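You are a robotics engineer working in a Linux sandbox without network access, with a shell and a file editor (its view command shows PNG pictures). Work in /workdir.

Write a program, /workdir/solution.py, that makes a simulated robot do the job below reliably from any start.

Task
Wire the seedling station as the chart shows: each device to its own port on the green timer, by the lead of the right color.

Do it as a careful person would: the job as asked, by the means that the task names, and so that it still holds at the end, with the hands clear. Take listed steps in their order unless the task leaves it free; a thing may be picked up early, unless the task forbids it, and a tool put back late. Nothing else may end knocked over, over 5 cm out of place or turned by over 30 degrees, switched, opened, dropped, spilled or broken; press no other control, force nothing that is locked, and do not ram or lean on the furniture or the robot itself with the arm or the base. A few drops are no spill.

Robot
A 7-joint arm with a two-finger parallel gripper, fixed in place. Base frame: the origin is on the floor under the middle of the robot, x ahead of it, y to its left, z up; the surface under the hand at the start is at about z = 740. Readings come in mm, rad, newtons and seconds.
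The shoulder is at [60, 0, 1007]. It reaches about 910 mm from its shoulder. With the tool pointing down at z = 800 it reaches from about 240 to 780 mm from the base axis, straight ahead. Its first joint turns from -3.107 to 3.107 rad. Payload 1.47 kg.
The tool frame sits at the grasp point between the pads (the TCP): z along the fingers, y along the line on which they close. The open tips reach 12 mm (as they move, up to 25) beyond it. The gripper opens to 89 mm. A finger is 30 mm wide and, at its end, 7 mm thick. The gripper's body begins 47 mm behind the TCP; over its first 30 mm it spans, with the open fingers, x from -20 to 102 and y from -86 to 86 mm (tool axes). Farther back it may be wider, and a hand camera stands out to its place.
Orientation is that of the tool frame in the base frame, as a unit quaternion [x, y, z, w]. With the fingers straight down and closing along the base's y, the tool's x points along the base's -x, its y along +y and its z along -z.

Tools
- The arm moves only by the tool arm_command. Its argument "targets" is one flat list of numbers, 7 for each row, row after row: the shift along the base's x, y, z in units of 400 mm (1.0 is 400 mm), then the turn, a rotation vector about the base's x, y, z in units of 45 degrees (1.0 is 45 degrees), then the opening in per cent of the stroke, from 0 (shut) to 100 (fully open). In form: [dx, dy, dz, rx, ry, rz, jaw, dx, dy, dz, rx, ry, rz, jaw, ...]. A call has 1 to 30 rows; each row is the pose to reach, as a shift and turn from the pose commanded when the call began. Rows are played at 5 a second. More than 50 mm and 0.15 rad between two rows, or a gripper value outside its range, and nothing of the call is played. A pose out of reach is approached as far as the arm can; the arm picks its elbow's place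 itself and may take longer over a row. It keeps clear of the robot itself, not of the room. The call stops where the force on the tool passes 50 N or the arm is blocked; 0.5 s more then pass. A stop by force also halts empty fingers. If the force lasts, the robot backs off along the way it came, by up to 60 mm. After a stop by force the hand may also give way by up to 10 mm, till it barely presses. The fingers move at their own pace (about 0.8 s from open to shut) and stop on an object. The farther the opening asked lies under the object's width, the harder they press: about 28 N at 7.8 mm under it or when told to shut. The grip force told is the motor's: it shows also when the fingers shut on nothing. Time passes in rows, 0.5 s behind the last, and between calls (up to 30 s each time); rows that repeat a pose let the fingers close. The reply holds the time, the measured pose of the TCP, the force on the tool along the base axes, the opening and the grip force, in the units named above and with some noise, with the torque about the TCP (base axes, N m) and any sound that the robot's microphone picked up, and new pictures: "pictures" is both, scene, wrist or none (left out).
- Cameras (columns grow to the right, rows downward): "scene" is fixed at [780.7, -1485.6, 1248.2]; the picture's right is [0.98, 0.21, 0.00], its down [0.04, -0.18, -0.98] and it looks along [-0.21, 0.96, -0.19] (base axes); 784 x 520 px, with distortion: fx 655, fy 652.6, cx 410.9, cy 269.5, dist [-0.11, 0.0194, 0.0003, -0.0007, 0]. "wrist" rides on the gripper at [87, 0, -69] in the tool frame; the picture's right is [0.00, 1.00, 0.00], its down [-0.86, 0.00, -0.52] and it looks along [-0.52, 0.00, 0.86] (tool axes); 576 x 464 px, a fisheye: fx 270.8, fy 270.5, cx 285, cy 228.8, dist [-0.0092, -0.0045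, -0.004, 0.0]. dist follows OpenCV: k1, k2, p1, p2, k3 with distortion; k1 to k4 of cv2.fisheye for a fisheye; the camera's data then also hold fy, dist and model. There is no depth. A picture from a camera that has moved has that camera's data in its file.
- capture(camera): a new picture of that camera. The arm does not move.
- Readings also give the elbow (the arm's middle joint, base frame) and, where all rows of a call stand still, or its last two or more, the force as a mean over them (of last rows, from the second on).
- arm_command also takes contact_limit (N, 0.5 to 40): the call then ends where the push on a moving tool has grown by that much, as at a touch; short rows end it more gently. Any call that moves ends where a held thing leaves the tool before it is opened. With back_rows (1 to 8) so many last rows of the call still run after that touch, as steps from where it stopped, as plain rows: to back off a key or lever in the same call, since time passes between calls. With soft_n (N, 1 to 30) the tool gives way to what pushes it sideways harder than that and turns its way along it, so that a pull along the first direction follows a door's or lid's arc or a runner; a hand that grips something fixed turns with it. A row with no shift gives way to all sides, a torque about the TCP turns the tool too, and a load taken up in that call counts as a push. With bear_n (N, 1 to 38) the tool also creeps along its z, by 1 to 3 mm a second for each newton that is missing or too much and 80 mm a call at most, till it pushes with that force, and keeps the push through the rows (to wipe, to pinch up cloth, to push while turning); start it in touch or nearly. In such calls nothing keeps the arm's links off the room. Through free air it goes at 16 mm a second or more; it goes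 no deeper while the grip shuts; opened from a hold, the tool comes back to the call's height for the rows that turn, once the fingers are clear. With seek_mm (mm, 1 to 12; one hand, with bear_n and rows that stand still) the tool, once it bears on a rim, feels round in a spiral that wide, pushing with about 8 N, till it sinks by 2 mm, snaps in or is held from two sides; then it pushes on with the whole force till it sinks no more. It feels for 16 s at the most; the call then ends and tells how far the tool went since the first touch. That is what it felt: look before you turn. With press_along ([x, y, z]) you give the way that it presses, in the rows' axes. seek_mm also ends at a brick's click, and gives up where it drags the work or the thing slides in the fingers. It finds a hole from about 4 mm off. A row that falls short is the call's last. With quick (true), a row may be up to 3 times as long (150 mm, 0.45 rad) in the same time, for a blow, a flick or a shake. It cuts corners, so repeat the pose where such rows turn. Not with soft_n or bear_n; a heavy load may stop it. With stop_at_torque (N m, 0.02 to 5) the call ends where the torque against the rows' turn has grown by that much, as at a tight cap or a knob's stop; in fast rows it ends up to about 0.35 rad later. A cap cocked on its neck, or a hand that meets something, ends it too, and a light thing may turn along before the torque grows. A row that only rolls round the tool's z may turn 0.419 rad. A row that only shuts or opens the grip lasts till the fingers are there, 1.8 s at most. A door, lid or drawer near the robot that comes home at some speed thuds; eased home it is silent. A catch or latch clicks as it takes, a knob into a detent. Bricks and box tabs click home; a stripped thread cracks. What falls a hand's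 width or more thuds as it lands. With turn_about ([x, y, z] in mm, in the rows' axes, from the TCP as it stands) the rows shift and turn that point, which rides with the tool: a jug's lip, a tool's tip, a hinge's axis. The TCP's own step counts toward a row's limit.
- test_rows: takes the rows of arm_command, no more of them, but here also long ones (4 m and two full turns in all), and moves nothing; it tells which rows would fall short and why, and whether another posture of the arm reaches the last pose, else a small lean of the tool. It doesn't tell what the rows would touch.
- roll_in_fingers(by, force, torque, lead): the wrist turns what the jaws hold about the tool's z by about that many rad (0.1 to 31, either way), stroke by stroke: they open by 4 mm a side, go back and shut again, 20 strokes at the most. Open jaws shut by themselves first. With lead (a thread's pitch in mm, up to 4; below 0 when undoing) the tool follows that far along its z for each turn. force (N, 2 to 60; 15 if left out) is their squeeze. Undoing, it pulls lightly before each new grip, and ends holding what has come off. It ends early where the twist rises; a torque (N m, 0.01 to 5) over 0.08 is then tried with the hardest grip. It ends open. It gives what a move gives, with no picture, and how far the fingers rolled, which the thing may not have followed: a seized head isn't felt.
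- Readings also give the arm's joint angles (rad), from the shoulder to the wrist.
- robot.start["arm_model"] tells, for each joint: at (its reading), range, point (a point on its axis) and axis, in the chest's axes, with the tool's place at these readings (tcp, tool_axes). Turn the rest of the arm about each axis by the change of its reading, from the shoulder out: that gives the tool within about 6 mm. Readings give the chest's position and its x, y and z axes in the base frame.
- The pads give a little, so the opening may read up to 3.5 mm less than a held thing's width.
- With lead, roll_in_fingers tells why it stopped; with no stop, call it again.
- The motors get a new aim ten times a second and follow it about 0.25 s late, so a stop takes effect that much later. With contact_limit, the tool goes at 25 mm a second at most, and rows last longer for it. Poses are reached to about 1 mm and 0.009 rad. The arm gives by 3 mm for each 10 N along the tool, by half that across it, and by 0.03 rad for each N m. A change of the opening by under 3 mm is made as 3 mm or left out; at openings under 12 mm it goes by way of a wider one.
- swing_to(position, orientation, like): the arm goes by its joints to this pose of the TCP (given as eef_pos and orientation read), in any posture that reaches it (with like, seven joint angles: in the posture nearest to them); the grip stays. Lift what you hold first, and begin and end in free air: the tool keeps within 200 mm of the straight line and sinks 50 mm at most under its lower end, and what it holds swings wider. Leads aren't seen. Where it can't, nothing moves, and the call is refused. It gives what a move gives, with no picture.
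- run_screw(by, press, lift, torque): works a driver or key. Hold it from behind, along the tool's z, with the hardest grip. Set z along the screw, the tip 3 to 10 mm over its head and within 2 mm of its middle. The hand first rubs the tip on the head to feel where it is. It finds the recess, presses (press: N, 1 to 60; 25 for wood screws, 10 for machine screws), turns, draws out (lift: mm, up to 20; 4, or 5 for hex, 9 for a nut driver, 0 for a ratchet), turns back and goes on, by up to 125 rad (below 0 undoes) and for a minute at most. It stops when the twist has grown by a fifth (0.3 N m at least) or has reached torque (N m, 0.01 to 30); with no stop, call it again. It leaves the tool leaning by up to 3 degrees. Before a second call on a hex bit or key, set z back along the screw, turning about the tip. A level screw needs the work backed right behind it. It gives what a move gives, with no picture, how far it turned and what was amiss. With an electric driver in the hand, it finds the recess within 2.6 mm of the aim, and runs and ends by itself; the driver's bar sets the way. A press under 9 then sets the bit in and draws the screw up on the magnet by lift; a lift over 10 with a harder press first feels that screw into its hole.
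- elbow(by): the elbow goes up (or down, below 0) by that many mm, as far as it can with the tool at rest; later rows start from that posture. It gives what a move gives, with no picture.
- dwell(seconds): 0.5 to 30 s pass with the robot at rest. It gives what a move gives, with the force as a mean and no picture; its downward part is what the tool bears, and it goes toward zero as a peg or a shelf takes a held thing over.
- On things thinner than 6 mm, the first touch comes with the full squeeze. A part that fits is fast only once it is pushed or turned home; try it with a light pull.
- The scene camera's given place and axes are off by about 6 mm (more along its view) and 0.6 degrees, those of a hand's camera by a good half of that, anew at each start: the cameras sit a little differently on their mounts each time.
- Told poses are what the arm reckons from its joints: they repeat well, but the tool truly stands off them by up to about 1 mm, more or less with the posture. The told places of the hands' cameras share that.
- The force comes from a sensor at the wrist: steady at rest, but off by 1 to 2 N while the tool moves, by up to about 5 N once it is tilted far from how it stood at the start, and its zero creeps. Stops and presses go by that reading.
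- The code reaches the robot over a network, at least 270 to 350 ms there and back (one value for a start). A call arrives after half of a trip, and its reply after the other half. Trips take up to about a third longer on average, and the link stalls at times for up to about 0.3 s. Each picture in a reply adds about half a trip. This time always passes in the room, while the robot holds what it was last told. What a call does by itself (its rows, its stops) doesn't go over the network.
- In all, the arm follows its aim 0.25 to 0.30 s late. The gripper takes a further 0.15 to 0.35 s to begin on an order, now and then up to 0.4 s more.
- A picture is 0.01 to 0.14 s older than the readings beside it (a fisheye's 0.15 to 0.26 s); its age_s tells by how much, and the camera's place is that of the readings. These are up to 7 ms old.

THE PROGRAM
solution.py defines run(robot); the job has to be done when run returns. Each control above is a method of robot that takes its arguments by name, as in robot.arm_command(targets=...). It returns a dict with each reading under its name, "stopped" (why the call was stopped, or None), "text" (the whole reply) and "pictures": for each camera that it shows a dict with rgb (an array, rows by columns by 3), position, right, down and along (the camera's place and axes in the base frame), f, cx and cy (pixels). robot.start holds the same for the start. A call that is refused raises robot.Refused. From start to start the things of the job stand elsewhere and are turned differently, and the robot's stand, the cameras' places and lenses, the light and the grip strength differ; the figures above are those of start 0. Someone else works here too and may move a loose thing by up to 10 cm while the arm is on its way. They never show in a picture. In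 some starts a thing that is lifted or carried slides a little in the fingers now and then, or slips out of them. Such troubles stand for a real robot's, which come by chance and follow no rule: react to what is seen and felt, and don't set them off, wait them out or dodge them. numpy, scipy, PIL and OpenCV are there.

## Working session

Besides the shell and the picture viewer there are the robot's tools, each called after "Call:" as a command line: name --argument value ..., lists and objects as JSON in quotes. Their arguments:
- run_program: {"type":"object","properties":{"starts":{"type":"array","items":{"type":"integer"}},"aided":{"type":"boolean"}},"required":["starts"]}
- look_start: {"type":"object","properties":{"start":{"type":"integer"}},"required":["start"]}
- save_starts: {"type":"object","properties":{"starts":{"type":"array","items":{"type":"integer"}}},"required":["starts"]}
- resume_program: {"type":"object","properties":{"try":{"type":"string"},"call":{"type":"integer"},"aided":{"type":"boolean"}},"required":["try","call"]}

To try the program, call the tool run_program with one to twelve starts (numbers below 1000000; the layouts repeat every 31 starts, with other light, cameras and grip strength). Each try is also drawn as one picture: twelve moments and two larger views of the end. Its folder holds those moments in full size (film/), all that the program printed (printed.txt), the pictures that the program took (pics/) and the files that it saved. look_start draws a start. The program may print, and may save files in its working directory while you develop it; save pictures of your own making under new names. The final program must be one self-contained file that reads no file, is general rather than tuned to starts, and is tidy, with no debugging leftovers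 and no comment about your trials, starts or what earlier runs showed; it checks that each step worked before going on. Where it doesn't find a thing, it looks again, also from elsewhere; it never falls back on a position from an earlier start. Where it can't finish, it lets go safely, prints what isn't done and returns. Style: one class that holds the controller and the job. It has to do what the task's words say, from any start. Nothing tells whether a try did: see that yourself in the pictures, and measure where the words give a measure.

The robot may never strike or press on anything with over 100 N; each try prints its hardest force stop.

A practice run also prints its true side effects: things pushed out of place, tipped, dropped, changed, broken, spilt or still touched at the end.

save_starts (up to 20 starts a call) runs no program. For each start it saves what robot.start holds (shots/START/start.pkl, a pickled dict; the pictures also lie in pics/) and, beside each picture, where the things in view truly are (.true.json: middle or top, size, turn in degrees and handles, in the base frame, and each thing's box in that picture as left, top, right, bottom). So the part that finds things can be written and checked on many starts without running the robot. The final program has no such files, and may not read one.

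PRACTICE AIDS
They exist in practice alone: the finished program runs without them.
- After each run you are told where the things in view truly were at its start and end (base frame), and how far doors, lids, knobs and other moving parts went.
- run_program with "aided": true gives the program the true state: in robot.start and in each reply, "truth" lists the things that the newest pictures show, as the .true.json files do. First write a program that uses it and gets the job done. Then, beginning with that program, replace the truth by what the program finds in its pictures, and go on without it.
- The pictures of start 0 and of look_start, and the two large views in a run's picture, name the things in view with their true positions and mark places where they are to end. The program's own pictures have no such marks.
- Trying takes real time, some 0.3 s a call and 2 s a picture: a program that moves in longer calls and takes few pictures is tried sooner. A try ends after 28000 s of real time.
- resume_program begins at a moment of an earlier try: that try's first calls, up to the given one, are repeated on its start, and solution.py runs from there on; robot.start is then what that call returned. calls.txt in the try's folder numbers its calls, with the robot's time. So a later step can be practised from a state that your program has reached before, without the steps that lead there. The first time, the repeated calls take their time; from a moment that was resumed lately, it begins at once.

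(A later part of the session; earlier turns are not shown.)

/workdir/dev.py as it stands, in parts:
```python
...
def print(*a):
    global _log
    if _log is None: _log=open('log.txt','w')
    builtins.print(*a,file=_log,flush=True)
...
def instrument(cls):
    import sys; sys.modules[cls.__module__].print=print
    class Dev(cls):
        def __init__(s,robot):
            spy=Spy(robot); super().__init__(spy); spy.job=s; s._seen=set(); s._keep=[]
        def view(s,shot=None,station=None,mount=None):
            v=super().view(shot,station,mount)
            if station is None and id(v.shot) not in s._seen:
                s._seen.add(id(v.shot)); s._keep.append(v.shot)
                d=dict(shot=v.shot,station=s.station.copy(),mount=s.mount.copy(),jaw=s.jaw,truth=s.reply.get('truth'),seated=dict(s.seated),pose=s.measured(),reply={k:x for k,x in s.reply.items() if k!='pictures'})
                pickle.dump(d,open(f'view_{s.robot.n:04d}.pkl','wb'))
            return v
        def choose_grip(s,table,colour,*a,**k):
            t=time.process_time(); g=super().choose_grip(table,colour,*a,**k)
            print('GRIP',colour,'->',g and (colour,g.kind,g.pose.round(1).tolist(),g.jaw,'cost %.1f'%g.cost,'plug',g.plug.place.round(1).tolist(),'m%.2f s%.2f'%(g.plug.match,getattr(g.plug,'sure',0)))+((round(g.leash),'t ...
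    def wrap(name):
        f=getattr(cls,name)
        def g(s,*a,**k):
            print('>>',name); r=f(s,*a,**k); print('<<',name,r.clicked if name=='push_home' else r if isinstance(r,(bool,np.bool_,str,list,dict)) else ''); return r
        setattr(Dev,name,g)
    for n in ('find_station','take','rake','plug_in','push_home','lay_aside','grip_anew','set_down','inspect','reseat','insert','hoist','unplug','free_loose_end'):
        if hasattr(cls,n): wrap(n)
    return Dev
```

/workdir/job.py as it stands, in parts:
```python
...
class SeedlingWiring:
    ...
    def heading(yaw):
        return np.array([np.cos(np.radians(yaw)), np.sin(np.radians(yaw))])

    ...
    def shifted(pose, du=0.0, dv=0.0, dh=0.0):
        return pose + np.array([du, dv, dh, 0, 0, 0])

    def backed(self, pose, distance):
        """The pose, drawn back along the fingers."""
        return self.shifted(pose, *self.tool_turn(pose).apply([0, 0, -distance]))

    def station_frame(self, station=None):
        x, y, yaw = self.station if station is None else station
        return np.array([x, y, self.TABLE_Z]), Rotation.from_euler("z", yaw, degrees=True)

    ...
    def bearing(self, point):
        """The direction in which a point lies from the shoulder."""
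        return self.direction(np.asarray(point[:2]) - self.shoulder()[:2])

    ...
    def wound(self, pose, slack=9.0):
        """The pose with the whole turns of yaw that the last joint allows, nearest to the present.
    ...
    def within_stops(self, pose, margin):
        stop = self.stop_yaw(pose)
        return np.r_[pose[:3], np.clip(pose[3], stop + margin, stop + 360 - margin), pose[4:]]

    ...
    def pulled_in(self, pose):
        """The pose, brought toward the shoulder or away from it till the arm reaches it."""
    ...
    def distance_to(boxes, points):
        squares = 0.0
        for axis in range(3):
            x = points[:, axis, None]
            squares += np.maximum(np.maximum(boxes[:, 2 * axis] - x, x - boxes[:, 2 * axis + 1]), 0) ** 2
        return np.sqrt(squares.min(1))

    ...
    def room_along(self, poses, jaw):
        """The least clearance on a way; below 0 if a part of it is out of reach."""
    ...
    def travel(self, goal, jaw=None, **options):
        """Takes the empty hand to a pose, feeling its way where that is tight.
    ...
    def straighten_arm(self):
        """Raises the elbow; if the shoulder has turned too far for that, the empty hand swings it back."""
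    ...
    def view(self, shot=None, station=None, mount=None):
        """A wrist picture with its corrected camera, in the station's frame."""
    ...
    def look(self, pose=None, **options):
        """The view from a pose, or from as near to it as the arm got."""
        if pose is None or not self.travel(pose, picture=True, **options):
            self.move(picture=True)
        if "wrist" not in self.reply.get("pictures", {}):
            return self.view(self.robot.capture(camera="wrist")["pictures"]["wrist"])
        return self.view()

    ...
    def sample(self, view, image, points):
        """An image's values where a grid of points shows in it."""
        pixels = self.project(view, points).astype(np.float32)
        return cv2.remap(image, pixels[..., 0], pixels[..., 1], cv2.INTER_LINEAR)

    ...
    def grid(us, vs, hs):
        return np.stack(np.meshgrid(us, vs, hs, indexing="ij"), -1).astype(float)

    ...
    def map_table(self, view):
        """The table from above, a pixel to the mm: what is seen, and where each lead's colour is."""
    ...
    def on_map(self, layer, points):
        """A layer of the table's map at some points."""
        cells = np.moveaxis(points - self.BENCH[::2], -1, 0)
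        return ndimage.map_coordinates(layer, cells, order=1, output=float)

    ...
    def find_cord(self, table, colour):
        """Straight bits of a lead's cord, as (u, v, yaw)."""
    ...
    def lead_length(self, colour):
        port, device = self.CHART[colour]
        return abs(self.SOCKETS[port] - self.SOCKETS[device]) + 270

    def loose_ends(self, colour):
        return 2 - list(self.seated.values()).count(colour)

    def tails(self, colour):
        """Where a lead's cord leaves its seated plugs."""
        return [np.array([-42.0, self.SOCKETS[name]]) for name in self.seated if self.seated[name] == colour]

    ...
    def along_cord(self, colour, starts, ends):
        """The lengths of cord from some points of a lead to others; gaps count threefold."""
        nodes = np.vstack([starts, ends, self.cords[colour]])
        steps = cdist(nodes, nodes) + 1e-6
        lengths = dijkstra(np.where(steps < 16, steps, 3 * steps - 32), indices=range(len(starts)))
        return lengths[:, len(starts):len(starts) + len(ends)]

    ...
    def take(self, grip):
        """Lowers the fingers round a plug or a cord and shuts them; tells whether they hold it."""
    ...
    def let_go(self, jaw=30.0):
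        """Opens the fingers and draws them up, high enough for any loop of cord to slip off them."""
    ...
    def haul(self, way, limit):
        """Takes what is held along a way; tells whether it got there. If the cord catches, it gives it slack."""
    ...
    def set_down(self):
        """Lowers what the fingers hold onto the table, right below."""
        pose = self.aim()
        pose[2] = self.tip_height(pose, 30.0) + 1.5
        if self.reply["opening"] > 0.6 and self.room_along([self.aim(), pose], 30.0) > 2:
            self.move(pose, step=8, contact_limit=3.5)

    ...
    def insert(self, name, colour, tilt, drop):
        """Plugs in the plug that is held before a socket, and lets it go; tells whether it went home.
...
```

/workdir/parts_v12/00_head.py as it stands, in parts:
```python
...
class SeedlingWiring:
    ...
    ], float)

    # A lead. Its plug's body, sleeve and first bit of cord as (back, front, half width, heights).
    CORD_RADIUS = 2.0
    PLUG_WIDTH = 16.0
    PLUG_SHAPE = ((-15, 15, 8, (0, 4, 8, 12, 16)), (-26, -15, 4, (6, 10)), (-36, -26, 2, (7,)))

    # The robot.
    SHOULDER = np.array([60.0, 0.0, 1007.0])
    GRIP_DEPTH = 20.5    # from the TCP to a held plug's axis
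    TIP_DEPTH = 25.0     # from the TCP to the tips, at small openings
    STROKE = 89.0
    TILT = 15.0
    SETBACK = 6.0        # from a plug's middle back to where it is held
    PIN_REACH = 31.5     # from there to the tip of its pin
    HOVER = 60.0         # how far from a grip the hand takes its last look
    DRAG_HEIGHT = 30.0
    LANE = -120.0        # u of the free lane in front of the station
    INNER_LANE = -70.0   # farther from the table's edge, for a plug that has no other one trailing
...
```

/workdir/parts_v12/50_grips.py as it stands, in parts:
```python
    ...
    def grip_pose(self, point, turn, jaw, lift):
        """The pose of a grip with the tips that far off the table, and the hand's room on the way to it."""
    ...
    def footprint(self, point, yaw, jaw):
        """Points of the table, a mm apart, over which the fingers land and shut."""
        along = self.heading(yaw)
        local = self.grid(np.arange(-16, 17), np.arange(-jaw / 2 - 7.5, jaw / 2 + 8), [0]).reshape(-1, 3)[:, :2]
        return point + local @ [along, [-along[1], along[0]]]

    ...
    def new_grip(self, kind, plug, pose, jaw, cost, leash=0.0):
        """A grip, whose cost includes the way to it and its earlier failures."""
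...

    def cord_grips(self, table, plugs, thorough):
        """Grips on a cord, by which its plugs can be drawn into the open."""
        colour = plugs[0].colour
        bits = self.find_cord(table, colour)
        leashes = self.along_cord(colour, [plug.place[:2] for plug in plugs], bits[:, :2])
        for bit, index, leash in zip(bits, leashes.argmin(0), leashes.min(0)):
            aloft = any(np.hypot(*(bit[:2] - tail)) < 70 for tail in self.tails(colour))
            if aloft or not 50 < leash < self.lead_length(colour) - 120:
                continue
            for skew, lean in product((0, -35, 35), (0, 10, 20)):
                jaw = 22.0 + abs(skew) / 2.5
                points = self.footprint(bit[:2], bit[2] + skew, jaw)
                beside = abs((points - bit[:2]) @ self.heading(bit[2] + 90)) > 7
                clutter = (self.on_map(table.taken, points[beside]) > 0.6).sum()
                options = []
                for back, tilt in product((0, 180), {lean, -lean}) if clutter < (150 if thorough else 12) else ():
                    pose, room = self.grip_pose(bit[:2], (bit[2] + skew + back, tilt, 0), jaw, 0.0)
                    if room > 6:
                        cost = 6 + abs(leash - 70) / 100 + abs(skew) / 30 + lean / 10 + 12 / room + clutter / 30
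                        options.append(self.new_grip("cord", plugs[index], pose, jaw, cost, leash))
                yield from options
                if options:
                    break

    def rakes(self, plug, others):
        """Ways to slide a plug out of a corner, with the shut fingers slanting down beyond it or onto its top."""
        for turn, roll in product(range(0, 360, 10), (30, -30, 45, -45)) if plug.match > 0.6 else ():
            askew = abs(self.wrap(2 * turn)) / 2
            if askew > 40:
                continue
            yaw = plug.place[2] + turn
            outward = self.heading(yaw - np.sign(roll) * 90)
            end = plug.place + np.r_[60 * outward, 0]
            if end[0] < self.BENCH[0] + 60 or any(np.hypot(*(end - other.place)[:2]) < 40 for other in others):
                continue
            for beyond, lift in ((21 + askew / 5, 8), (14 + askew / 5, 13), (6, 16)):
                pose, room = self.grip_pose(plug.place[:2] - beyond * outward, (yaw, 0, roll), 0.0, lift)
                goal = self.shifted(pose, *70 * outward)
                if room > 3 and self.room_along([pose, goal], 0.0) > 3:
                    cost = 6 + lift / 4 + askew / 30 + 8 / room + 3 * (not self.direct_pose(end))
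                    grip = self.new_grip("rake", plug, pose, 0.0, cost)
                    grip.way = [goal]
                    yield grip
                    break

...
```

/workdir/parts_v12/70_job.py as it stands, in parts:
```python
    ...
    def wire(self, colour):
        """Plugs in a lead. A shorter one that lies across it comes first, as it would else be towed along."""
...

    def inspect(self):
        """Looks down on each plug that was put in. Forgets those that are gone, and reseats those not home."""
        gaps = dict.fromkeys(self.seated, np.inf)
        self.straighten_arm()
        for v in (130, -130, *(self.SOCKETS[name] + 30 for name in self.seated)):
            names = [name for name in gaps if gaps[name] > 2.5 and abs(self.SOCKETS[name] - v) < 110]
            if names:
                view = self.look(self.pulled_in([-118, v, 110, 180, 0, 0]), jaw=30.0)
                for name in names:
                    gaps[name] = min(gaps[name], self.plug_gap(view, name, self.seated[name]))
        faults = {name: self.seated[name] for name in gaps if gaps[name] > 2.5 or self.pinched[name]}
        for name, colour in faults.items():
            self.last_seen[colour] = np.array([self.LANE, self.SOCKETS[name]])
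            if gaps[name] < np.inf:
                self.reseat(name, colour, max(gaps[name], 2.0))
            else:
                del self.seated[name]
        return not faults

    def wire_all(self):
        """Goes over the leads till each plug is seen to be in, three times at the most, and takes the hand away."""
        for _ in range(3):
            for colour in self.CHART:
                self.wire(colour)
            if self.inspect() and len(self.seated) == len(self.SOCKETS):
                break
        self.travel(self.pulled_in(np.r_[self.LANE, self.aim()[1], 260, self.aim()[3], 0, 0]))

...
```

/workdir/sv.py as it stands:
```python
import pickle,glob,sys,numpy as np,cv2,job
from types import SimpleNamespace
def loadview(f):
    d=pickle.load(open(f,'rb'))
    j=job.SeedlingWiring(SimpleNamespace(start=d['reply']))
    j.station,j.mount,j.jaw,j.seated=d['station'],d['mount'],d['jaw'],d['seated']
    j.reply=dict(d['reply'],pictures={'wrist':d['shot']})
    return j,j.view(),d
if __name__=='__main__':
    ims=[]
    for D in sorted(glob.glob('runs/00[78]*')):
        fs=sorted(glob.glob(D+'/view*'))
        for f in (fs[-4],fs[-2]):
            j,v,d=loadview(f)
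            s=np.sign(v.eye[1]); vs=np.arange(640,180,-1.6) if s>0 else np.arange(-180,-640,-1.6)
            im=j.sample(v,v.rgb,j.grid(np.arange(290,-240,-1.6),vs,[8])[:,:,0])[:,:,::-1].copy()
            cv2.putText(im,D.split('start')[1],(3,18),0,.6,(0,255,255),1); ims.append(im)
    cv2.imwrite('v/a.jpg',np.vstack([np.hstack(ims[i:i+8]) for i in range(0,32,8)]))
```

View /workdir/v/a.jpg

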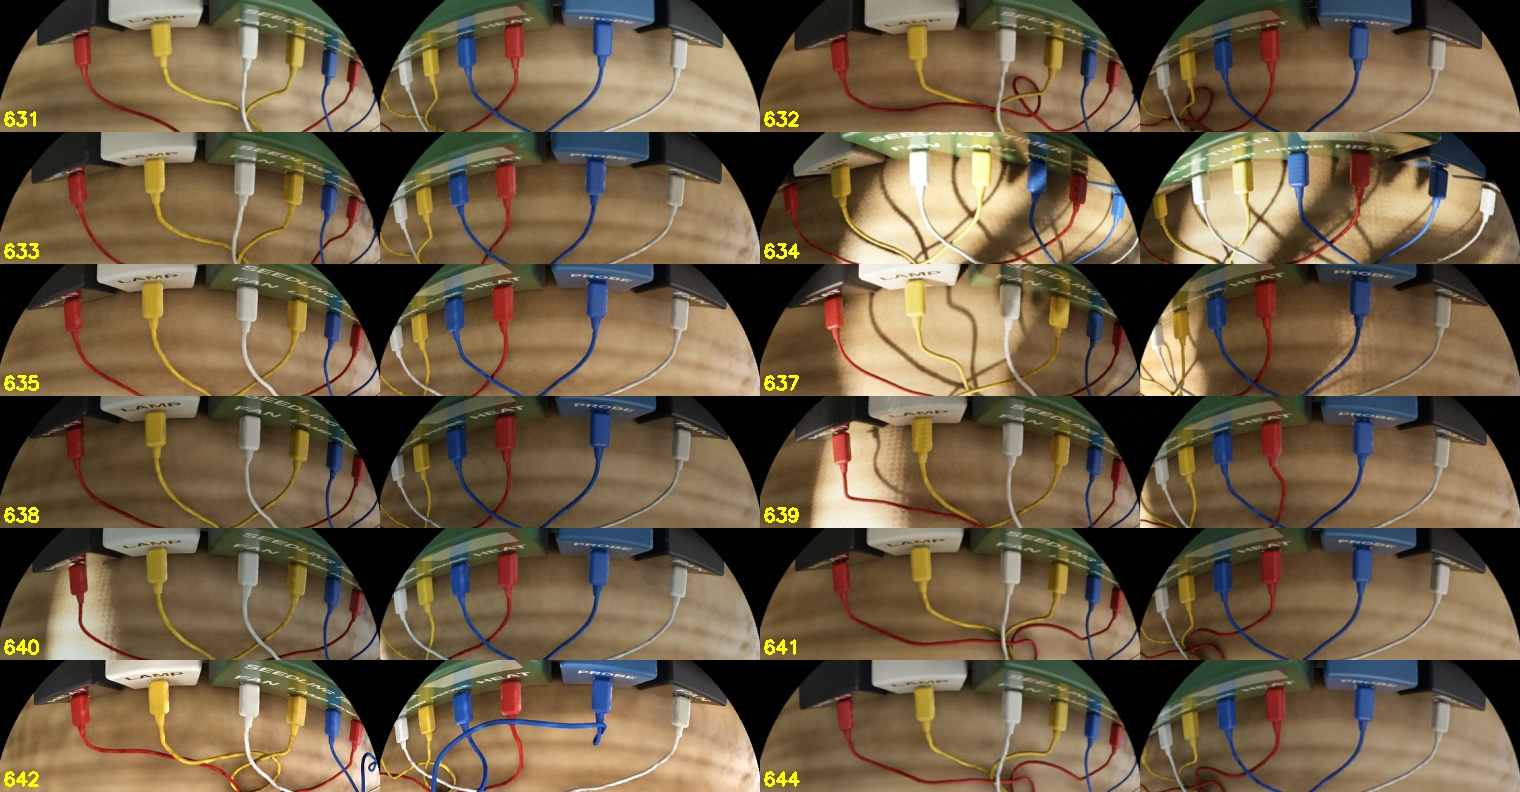

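View /workdir/runs/042_start633/film.png

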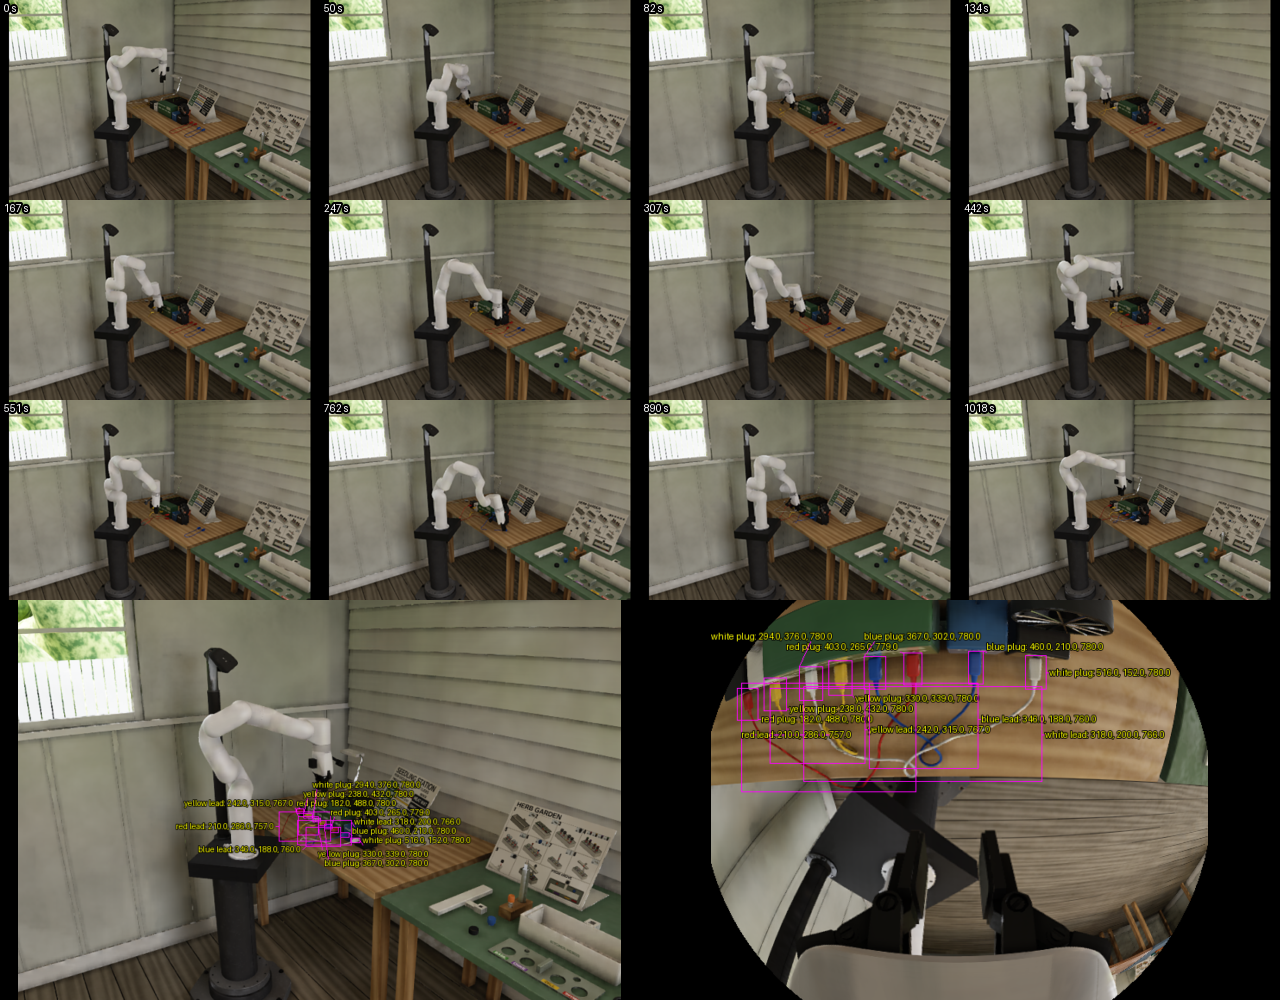

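View /workdir/runs/042_start642/film.png

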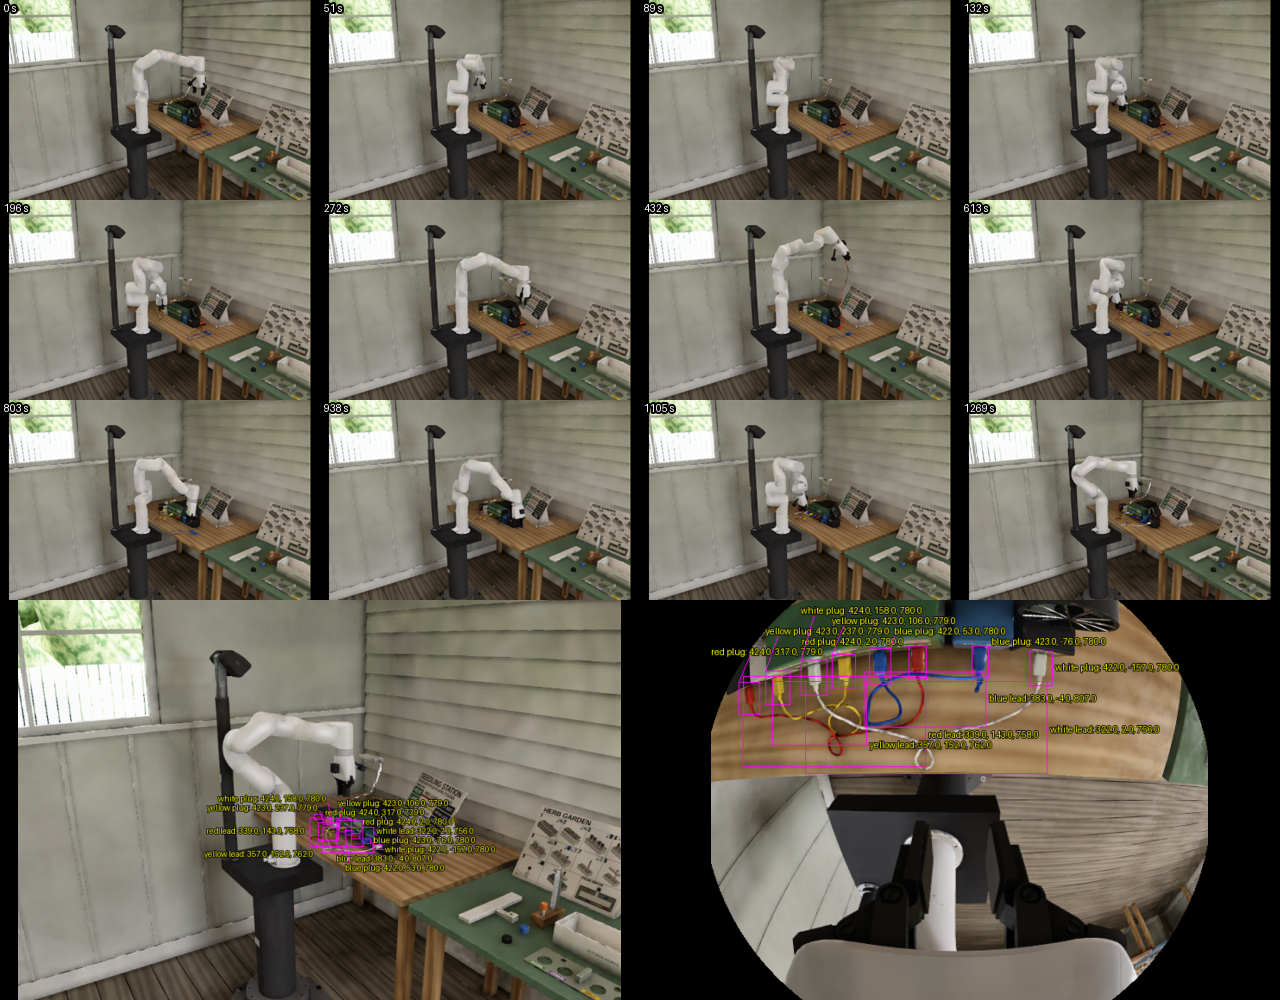

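```bash
cd /workdir && python - <<'E'
import cv2, numpy as np
a=[cv2.imread(f'runs/042_start633/pics/{n}_wrist.png') for n in (441,442)]
cv2.imwrite('v/c.png',cv2.resize(np.hstack([x[:400] for x in a]),None,fx=1.5,fy=1.5,interpolation=cv2.INTER_CUBIC))
E
cat ortho.py | head -40
```

```text
import sys,glob,numpy as np,cv2
from sv import loadview
# ortho.py v0 v1 ncol files...
v0,v1,n=map(int,sys.argv[1:4]); ims=[]
for f in sys.argv[4:]:
    if ':' in f:
        D,k=f.split(':'); fs=sorted(glob.glob(f'runs/{D}/view*')); f=next((x for x in fs if int(x.split("_")[-1][:-4])>=int(k)),fs[-1])
    j,v,d=loadview(f); s=1.5
    im=j.sample(v,v.rgb,j.grid(np.arange(230,-270,-s),np.arange(v1,v0,-s),[3])[:,:,0])[:,:,::-1].copy()
    im[int((230+195)/s),::6]=(0,255,0)
    cv2.putText(im,f.split('start')[1].replace('/view_',':')[:-4],(3,18),0,.6,(0,255,255),1); ims.append(im)
ims+=[0*ims[0]]*(-len(ims)%n)
cv2.imwrite('v/a.jpg',np.vstack([np.hstack(ims[i:i+n]) for i in range(0,len(ims),n)]))
```

View /workdir/v/c.png

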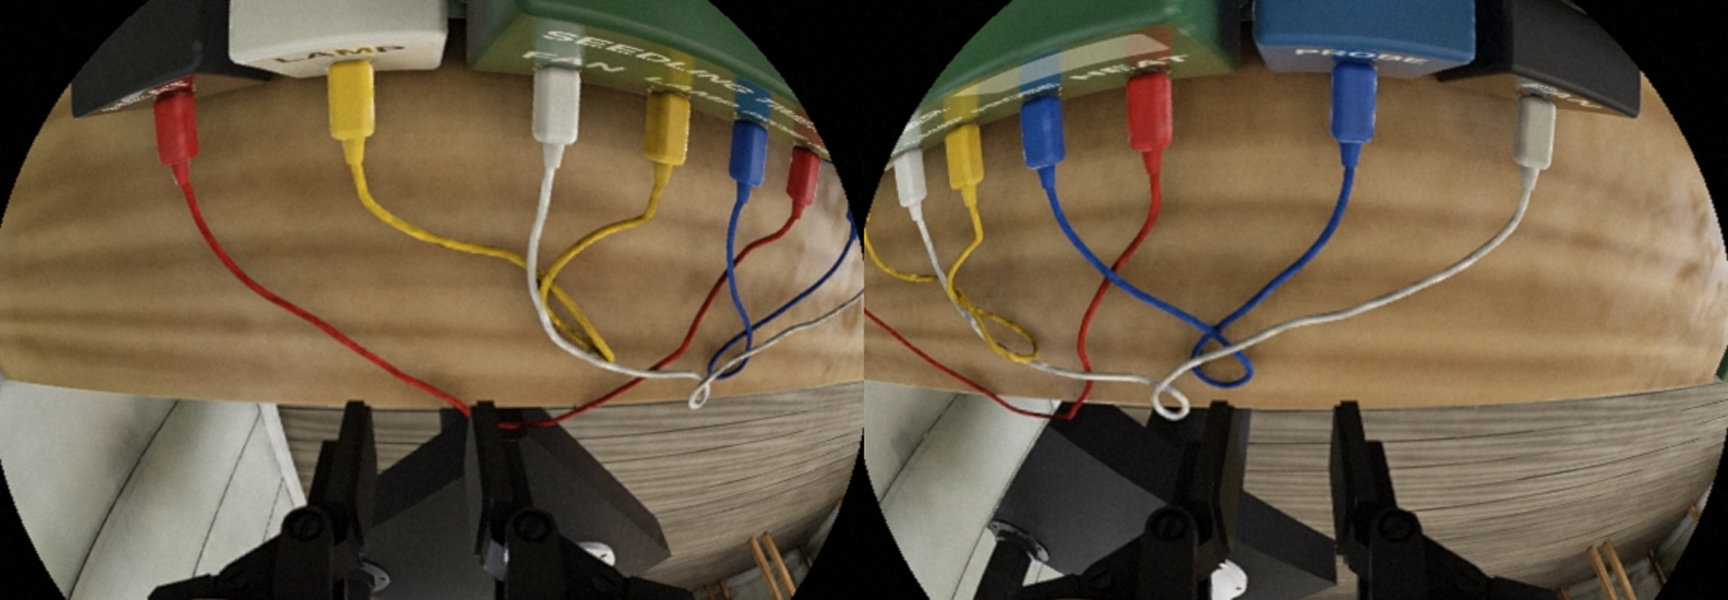

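```bash
cd /workdir && cat > plate.py <<'E'
import json, sys, glob, cv2, numpy as np
from types import SimpleNamespace
import job
def load(f):
    shot=json.load(open(f[:-4]+'.json')); shot['rgb']=cv2.imread(f)[:,:,::-1].copy(); shot['position']=np.array(shot['position']); return shot
def bare():
    j=job.SeedlingWiring.__new__(job.SeedlingWiring); j.station=np.zeros(3); j.mount=np.zeros(6); j.seated={}; return j
if __name__=='__main__':
    j=bare(); ims=[]
    for f in sys.argv[2:]:
        v=j.view(load(f)); s=1.0
        im=j.sample(v,v.rgb,j.grid(np.arange(400,-100,-s),np.arange(400,-100,-s),[float(sys.argv[1])])[:,:,0])[:,:,::-1].copy()
        im=np.clip(255*(im/255.)**.6,0,255).astype(np.uint8)
        for k in range(0,500,50): im[k,::5]=(0,255,0); im[::5,k]=(0,255,0)
        for k in range(0,500,100): cv2.putText(im,str(400-k),(k+2,12),0,.4,(0,255,255),1); cv2.putText(im,str(400-k),(2,k+24),0,.4,(0,255,255),1)
        ims.append(im)
    cv2.imwrite('v/c.png',np.hstack(ims))
E
python plate.py 0 runs/042_start633/pics/441_wrist.png runs/042_start633/pics/442_wrist.png runs/042_start633/pics/404_wrist.png 2>&1 | tail -3; ls runs/042_start633/pics/ | tail -22 | tr '\n' ' '
```

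```text
    shot=json.load(open(f[:-4]+'.json')); shot['rgb']=cv2.imread(f)[:,:,::-1].copy(); shot['position']=np.array(shot['position']); return shot
                   ~~~~^^^^^^^^^^^^^^^^
FileNotFoundError: [Errno 2] No such file or directory: 'runs/042_start633/pics/404_wrist.json'
302_wrist.json 302_wrist.png 304_wrist.json 304_wrist.png 335_wrist.json 335_wrist.png 336_wrist.json 336_wrist.png 372_wrist.json 372_wrist.png 373_wrist.json 373_wrist.png 375_wrist.json 375_wrist.png 405_wrist.json 405_wrist.png 406_wrist.json 406_wrist.png 441_wrist.json 441_wrist.png 442_wrist.json 442_wrist.png 
```

View /workdir/v/c.png

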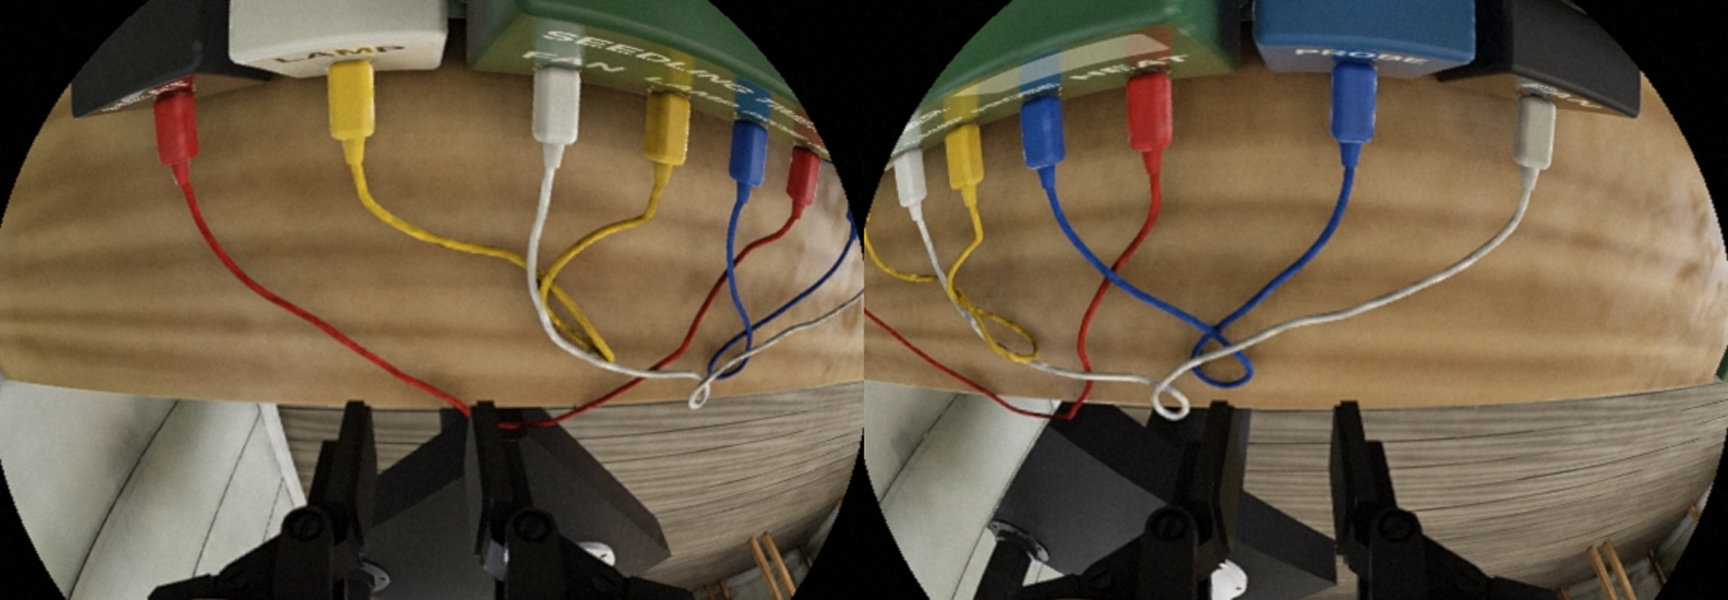

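```bash
cd /workdir && python plate.py 0 runs/042_start633/pics/441_wrist.png runs/042_start633/pics/442_wrist.png runs/042_start633/pics/375_wrist.png 2>&1 | tail -3
```

```text
(no output)
```

View /workdir/v/c.png

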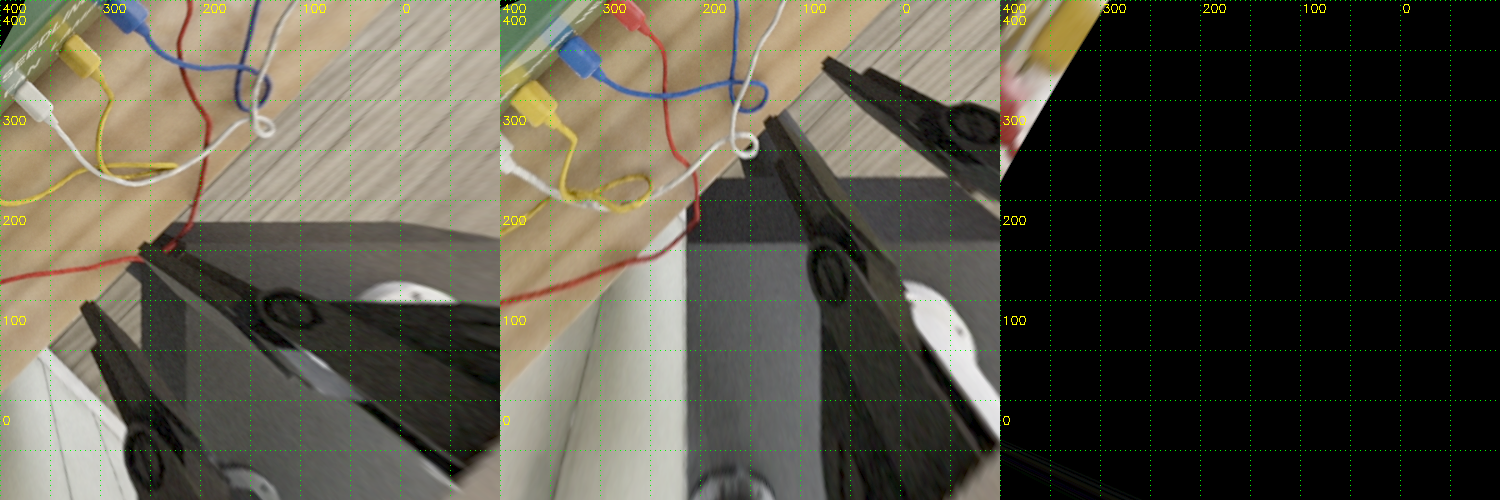

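```bash
cd /workdir && python - <<'E'
def sub(p,old,new):
    s=open(p).read(); assert s.count(old)==1,(p,old); open(p,'w').write(s.replace(old,new))
sub('parts/00_head.py','''    SHOULDER = np.array([60.0, 0.0, 1007.0])
''','''    SHOULDER = np.array([60.0, 0.0, 1007.0])
    STAND = np.array([(-200.0, 160, -213, 213, 0, 740)])    # a solid in the base frame
''')
s=open('parts/50_grips.py').read()
a=s.index('    def cord_grips('); b=s.index('    def rakes(')
s=s[:a]+'''    def cord_holds(self, table, bit, thorough):
        """The least slanted ways to hold a bit of cord (u, v, yaw), as (pose, opening, cost)."""
        holds = []
        for skew, lean in product((0, -35, 35), (0, 10, 20)):
            jaw = 22.0 + abs(skew) / 2.5
            points = self.footprint(bit[:2], bit[2] + skew, jaw)
            beside = abs((points - bit[:2]) @ self.heading(bit[2] + 90)) > 7
            clutter = (self.on_map(table.taken, points[beside]) > 0.6).sum()
            for back, tilt in product((0, 180), {lean, -lean}) if clutter < (150 if thorough else 12) else ():
                pose, room = self.grip_pose(bit[:2], (bit[2] + skew + back, tilt, 0), jaw, 0.0)
                if room > 6:
                    holds.append((pose, jaw, abs(skew) / 30 + lean / 10 + 12 / room + clutter / 30))
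            if holds:
                break
        return holds

    def cord_grips(self, table, plugs, thorough):
        """Grips on a cord, by which its plugs can be drawn into the open."""
        colour = plugs[0].colour
        bits = self.find_cord(table, colour)
        leashes = self.along_cord(colour, [plug.place[:2] for plug in plugs], bits[:, :2])
        for bit, index, leash in zip(bits, leashes.argmin(0), leashes.min(0)):
            aloft = any(np.hypot(*(bit[:2] - tail)) < 70 for tail in self.tails(colour))
            if not aloft and 50 < leash < self.lead_length(colour) - 120:
                for pose, jaw, cost in self.cord_holds(table, bit, thorough):
                    yield self.new_grip("cord", plugs[index], pose, jaw, cost + 6 + abs(leash - 70) / 100, leash)

    def slack_grips(self, table, colour, edge):
        """Grips that draw a cord toward the station, if it leaves the table at some of these points of the edge."""
        exits = edge[self.on_map(table.colours[colour], edge) > 0.6]
        for bit in self.find_cord(table, colour) if len(exits) > 2 else ():
            apart = np.linalg.norm(exits - bit[:2], axis=1).min()
            for pose, jaw, cost in self.cord_holds(table, bit, True) if apart < 70 else ():
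                grip = self.new_grip("cord", None, pose, jaw, cost + apart / 20)
                lifted = self.shifted(self.wound(pose), dh=self.DRAG_HEIGHT - pose[2])
                goal = self.within_stops(np.r_[self.LANE + 25, lifted[1:]], 0)
                grip.way = [lifted, goal]
                if self.room_along([*grip.way, self.shifted(goal, dh=8 - goal[2])], 32.0) > 6:
                    yield grip

'''+s[b:]
open('parts/50_grips.py','w').write(s)
sub('parts/70_job.py','''    def inspect(self):
''','''    def draw_in_slack(self):
        """Where the robot's stand is close to the table, draws in the cords that hang over the edge toward it."""
        origin, frame = self.station_frame()
        edge = self.grid([self.BENCH[0] + 2], np.arange(*self.BENCH[2:]), [0]).reshape(-1, 3)
        edge = edge[self.distance_to(self.STAND, origin + frame.apply(edge)) < 70, :2]
        self.failures = []
        for _ in range(4 if len(edge) else 0):
            self.straighten_arm()
            v = edge[:, 1].mean()
            lookout = self.pulled_in([-100, v, 150, self.bearing((-100, v)) + 20, 0, 0])
            table = self.map_table(self.look(lookout, jaw=self.STROKE))
            grips = [grip for colour in self.CHART if not self.loose_ends(colour)
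                     for grip in self.slack_grips(table, colour, edge)]
            if not grips:
                break
            grip = min(grips, key=lambda grip: grip.cost)
            self.failures.append((grip, 2.0))
            if self.travel(self.backed(grip.pose, self.HOVER), jaw=grip.jaw) and self.take(grip):
                self.haul(grip.way, 5)
                self.set_down()
            self.let_go()

    def inspect(self):
''')
sub('parts/70_job.py','''                self.wire(colour)
            if self.inspect()''','''                self.wire(colour)
            self.draw_in_slack()
            if self.inspect()''')
E
bash build.sh; awk 'length>120' job.py | wc -l
sed -i "s/'free_loose_end')/'free_loose_end','draw_in_slack')/" dev.py
cat > resume633.py <<'E'
import sys; sys.path.insert(0,'/workdir')
import numpy as np, job, dev
def run(robot):
    s=dev.instrument(job.SeedlingWiring)(robot)
    s.station=np.array([359.0,331.5,45.0])
    s.seated={n:c for c,ns in s.CHART.items() for n in ns}
    s.pinched=dict.fromkeys(s.seated,False)
    s.jaw=s.reply['opening']
    sg=s.slack_grips
    def g(t,c,e):
        r=list(sg(t,c,e)); dev.print('SLACK',c,(s.on_map(t.colours[c],e)>.6).sum(),'seen',s.on_map(t.seen,e).mean().round(2),e[[0,-1],1],[(x.pose.round().tolist(),round(x.cost,1)) for x in sorted(r,key=lambda x:x.cost)[:3]]); return r
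    s.slack_grips=g
    s.wire_all()
E
cp resume633.py solution.py
```

```text
0
```

Call:
resume_program --try "042_start633" --call 386 --aided true

```text
start 633: the program ran to its end; ended at 2107 s after 456 calls; force stops 0; side effects: none; picture: runs/043_start633/film.png
truly, at the start (base frame, mm): red lead middle [556.0, 61.0, 743.0]; red plug middle [629.0, 197.0, 748.0], turned -38.0 degrees; red plug middle [667.0, 167.0, 748.0], turned -38.0 degrees; yellow lead middle [58.0, 542.0, 743.0]; yellow plug middle [129.0, 632.0, 748.0], turned -50.0 degrees; yellow plug middle [159.0, 595.0, 748.0], turned -50.0 degrees; blue lead middle [657.0, -17.0, 743.0]; blue plug middle [704.0, 88.0, 748.0], turned -36.0 degrees; blue plug middle [743.0, 60.0, 748.0], turned -36.0 degrees; white lead middle [-62.0, 669.0, 742.0]; white plug middle [68.0, 751.0, 748.0], turned -67.0 degrees; white plug middle [87.0, 707.0, 748.0], turned -67.0 degrees
truly, at the end (base frame, mm): red lead middle [231.0, 309.0, 767.0]; red plug middle [181.0, 488.0, 780.0], turned -45.0 degrees; red plug middle [404.0, 265.0, 779.0], turned -45.0 degrees; yellow lead middle [247.0, 320.0, 767.0]; yellow plug middle [238.0, 432.0, 780.0], turned -45.0 degrees; yellow plug middle [331.0, 339.0, 780.0], turned -45.0 degrees; blue lead middle [346.0, 190.0, 759.0]; blue plug middle [460.0, 210.0, 780.0], turned -45.0 degrees; blue plug middle [367.0, 302.0, 780.0], turned -45.0 degrees; white lead middle [340.0, 210.0, 767.0]; white plug middle [516.0, 153.0, 779.0], turned -46.0 degrees; white plug middle [294.0, 376.0, 780.0], turned -45.0 degrees
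```

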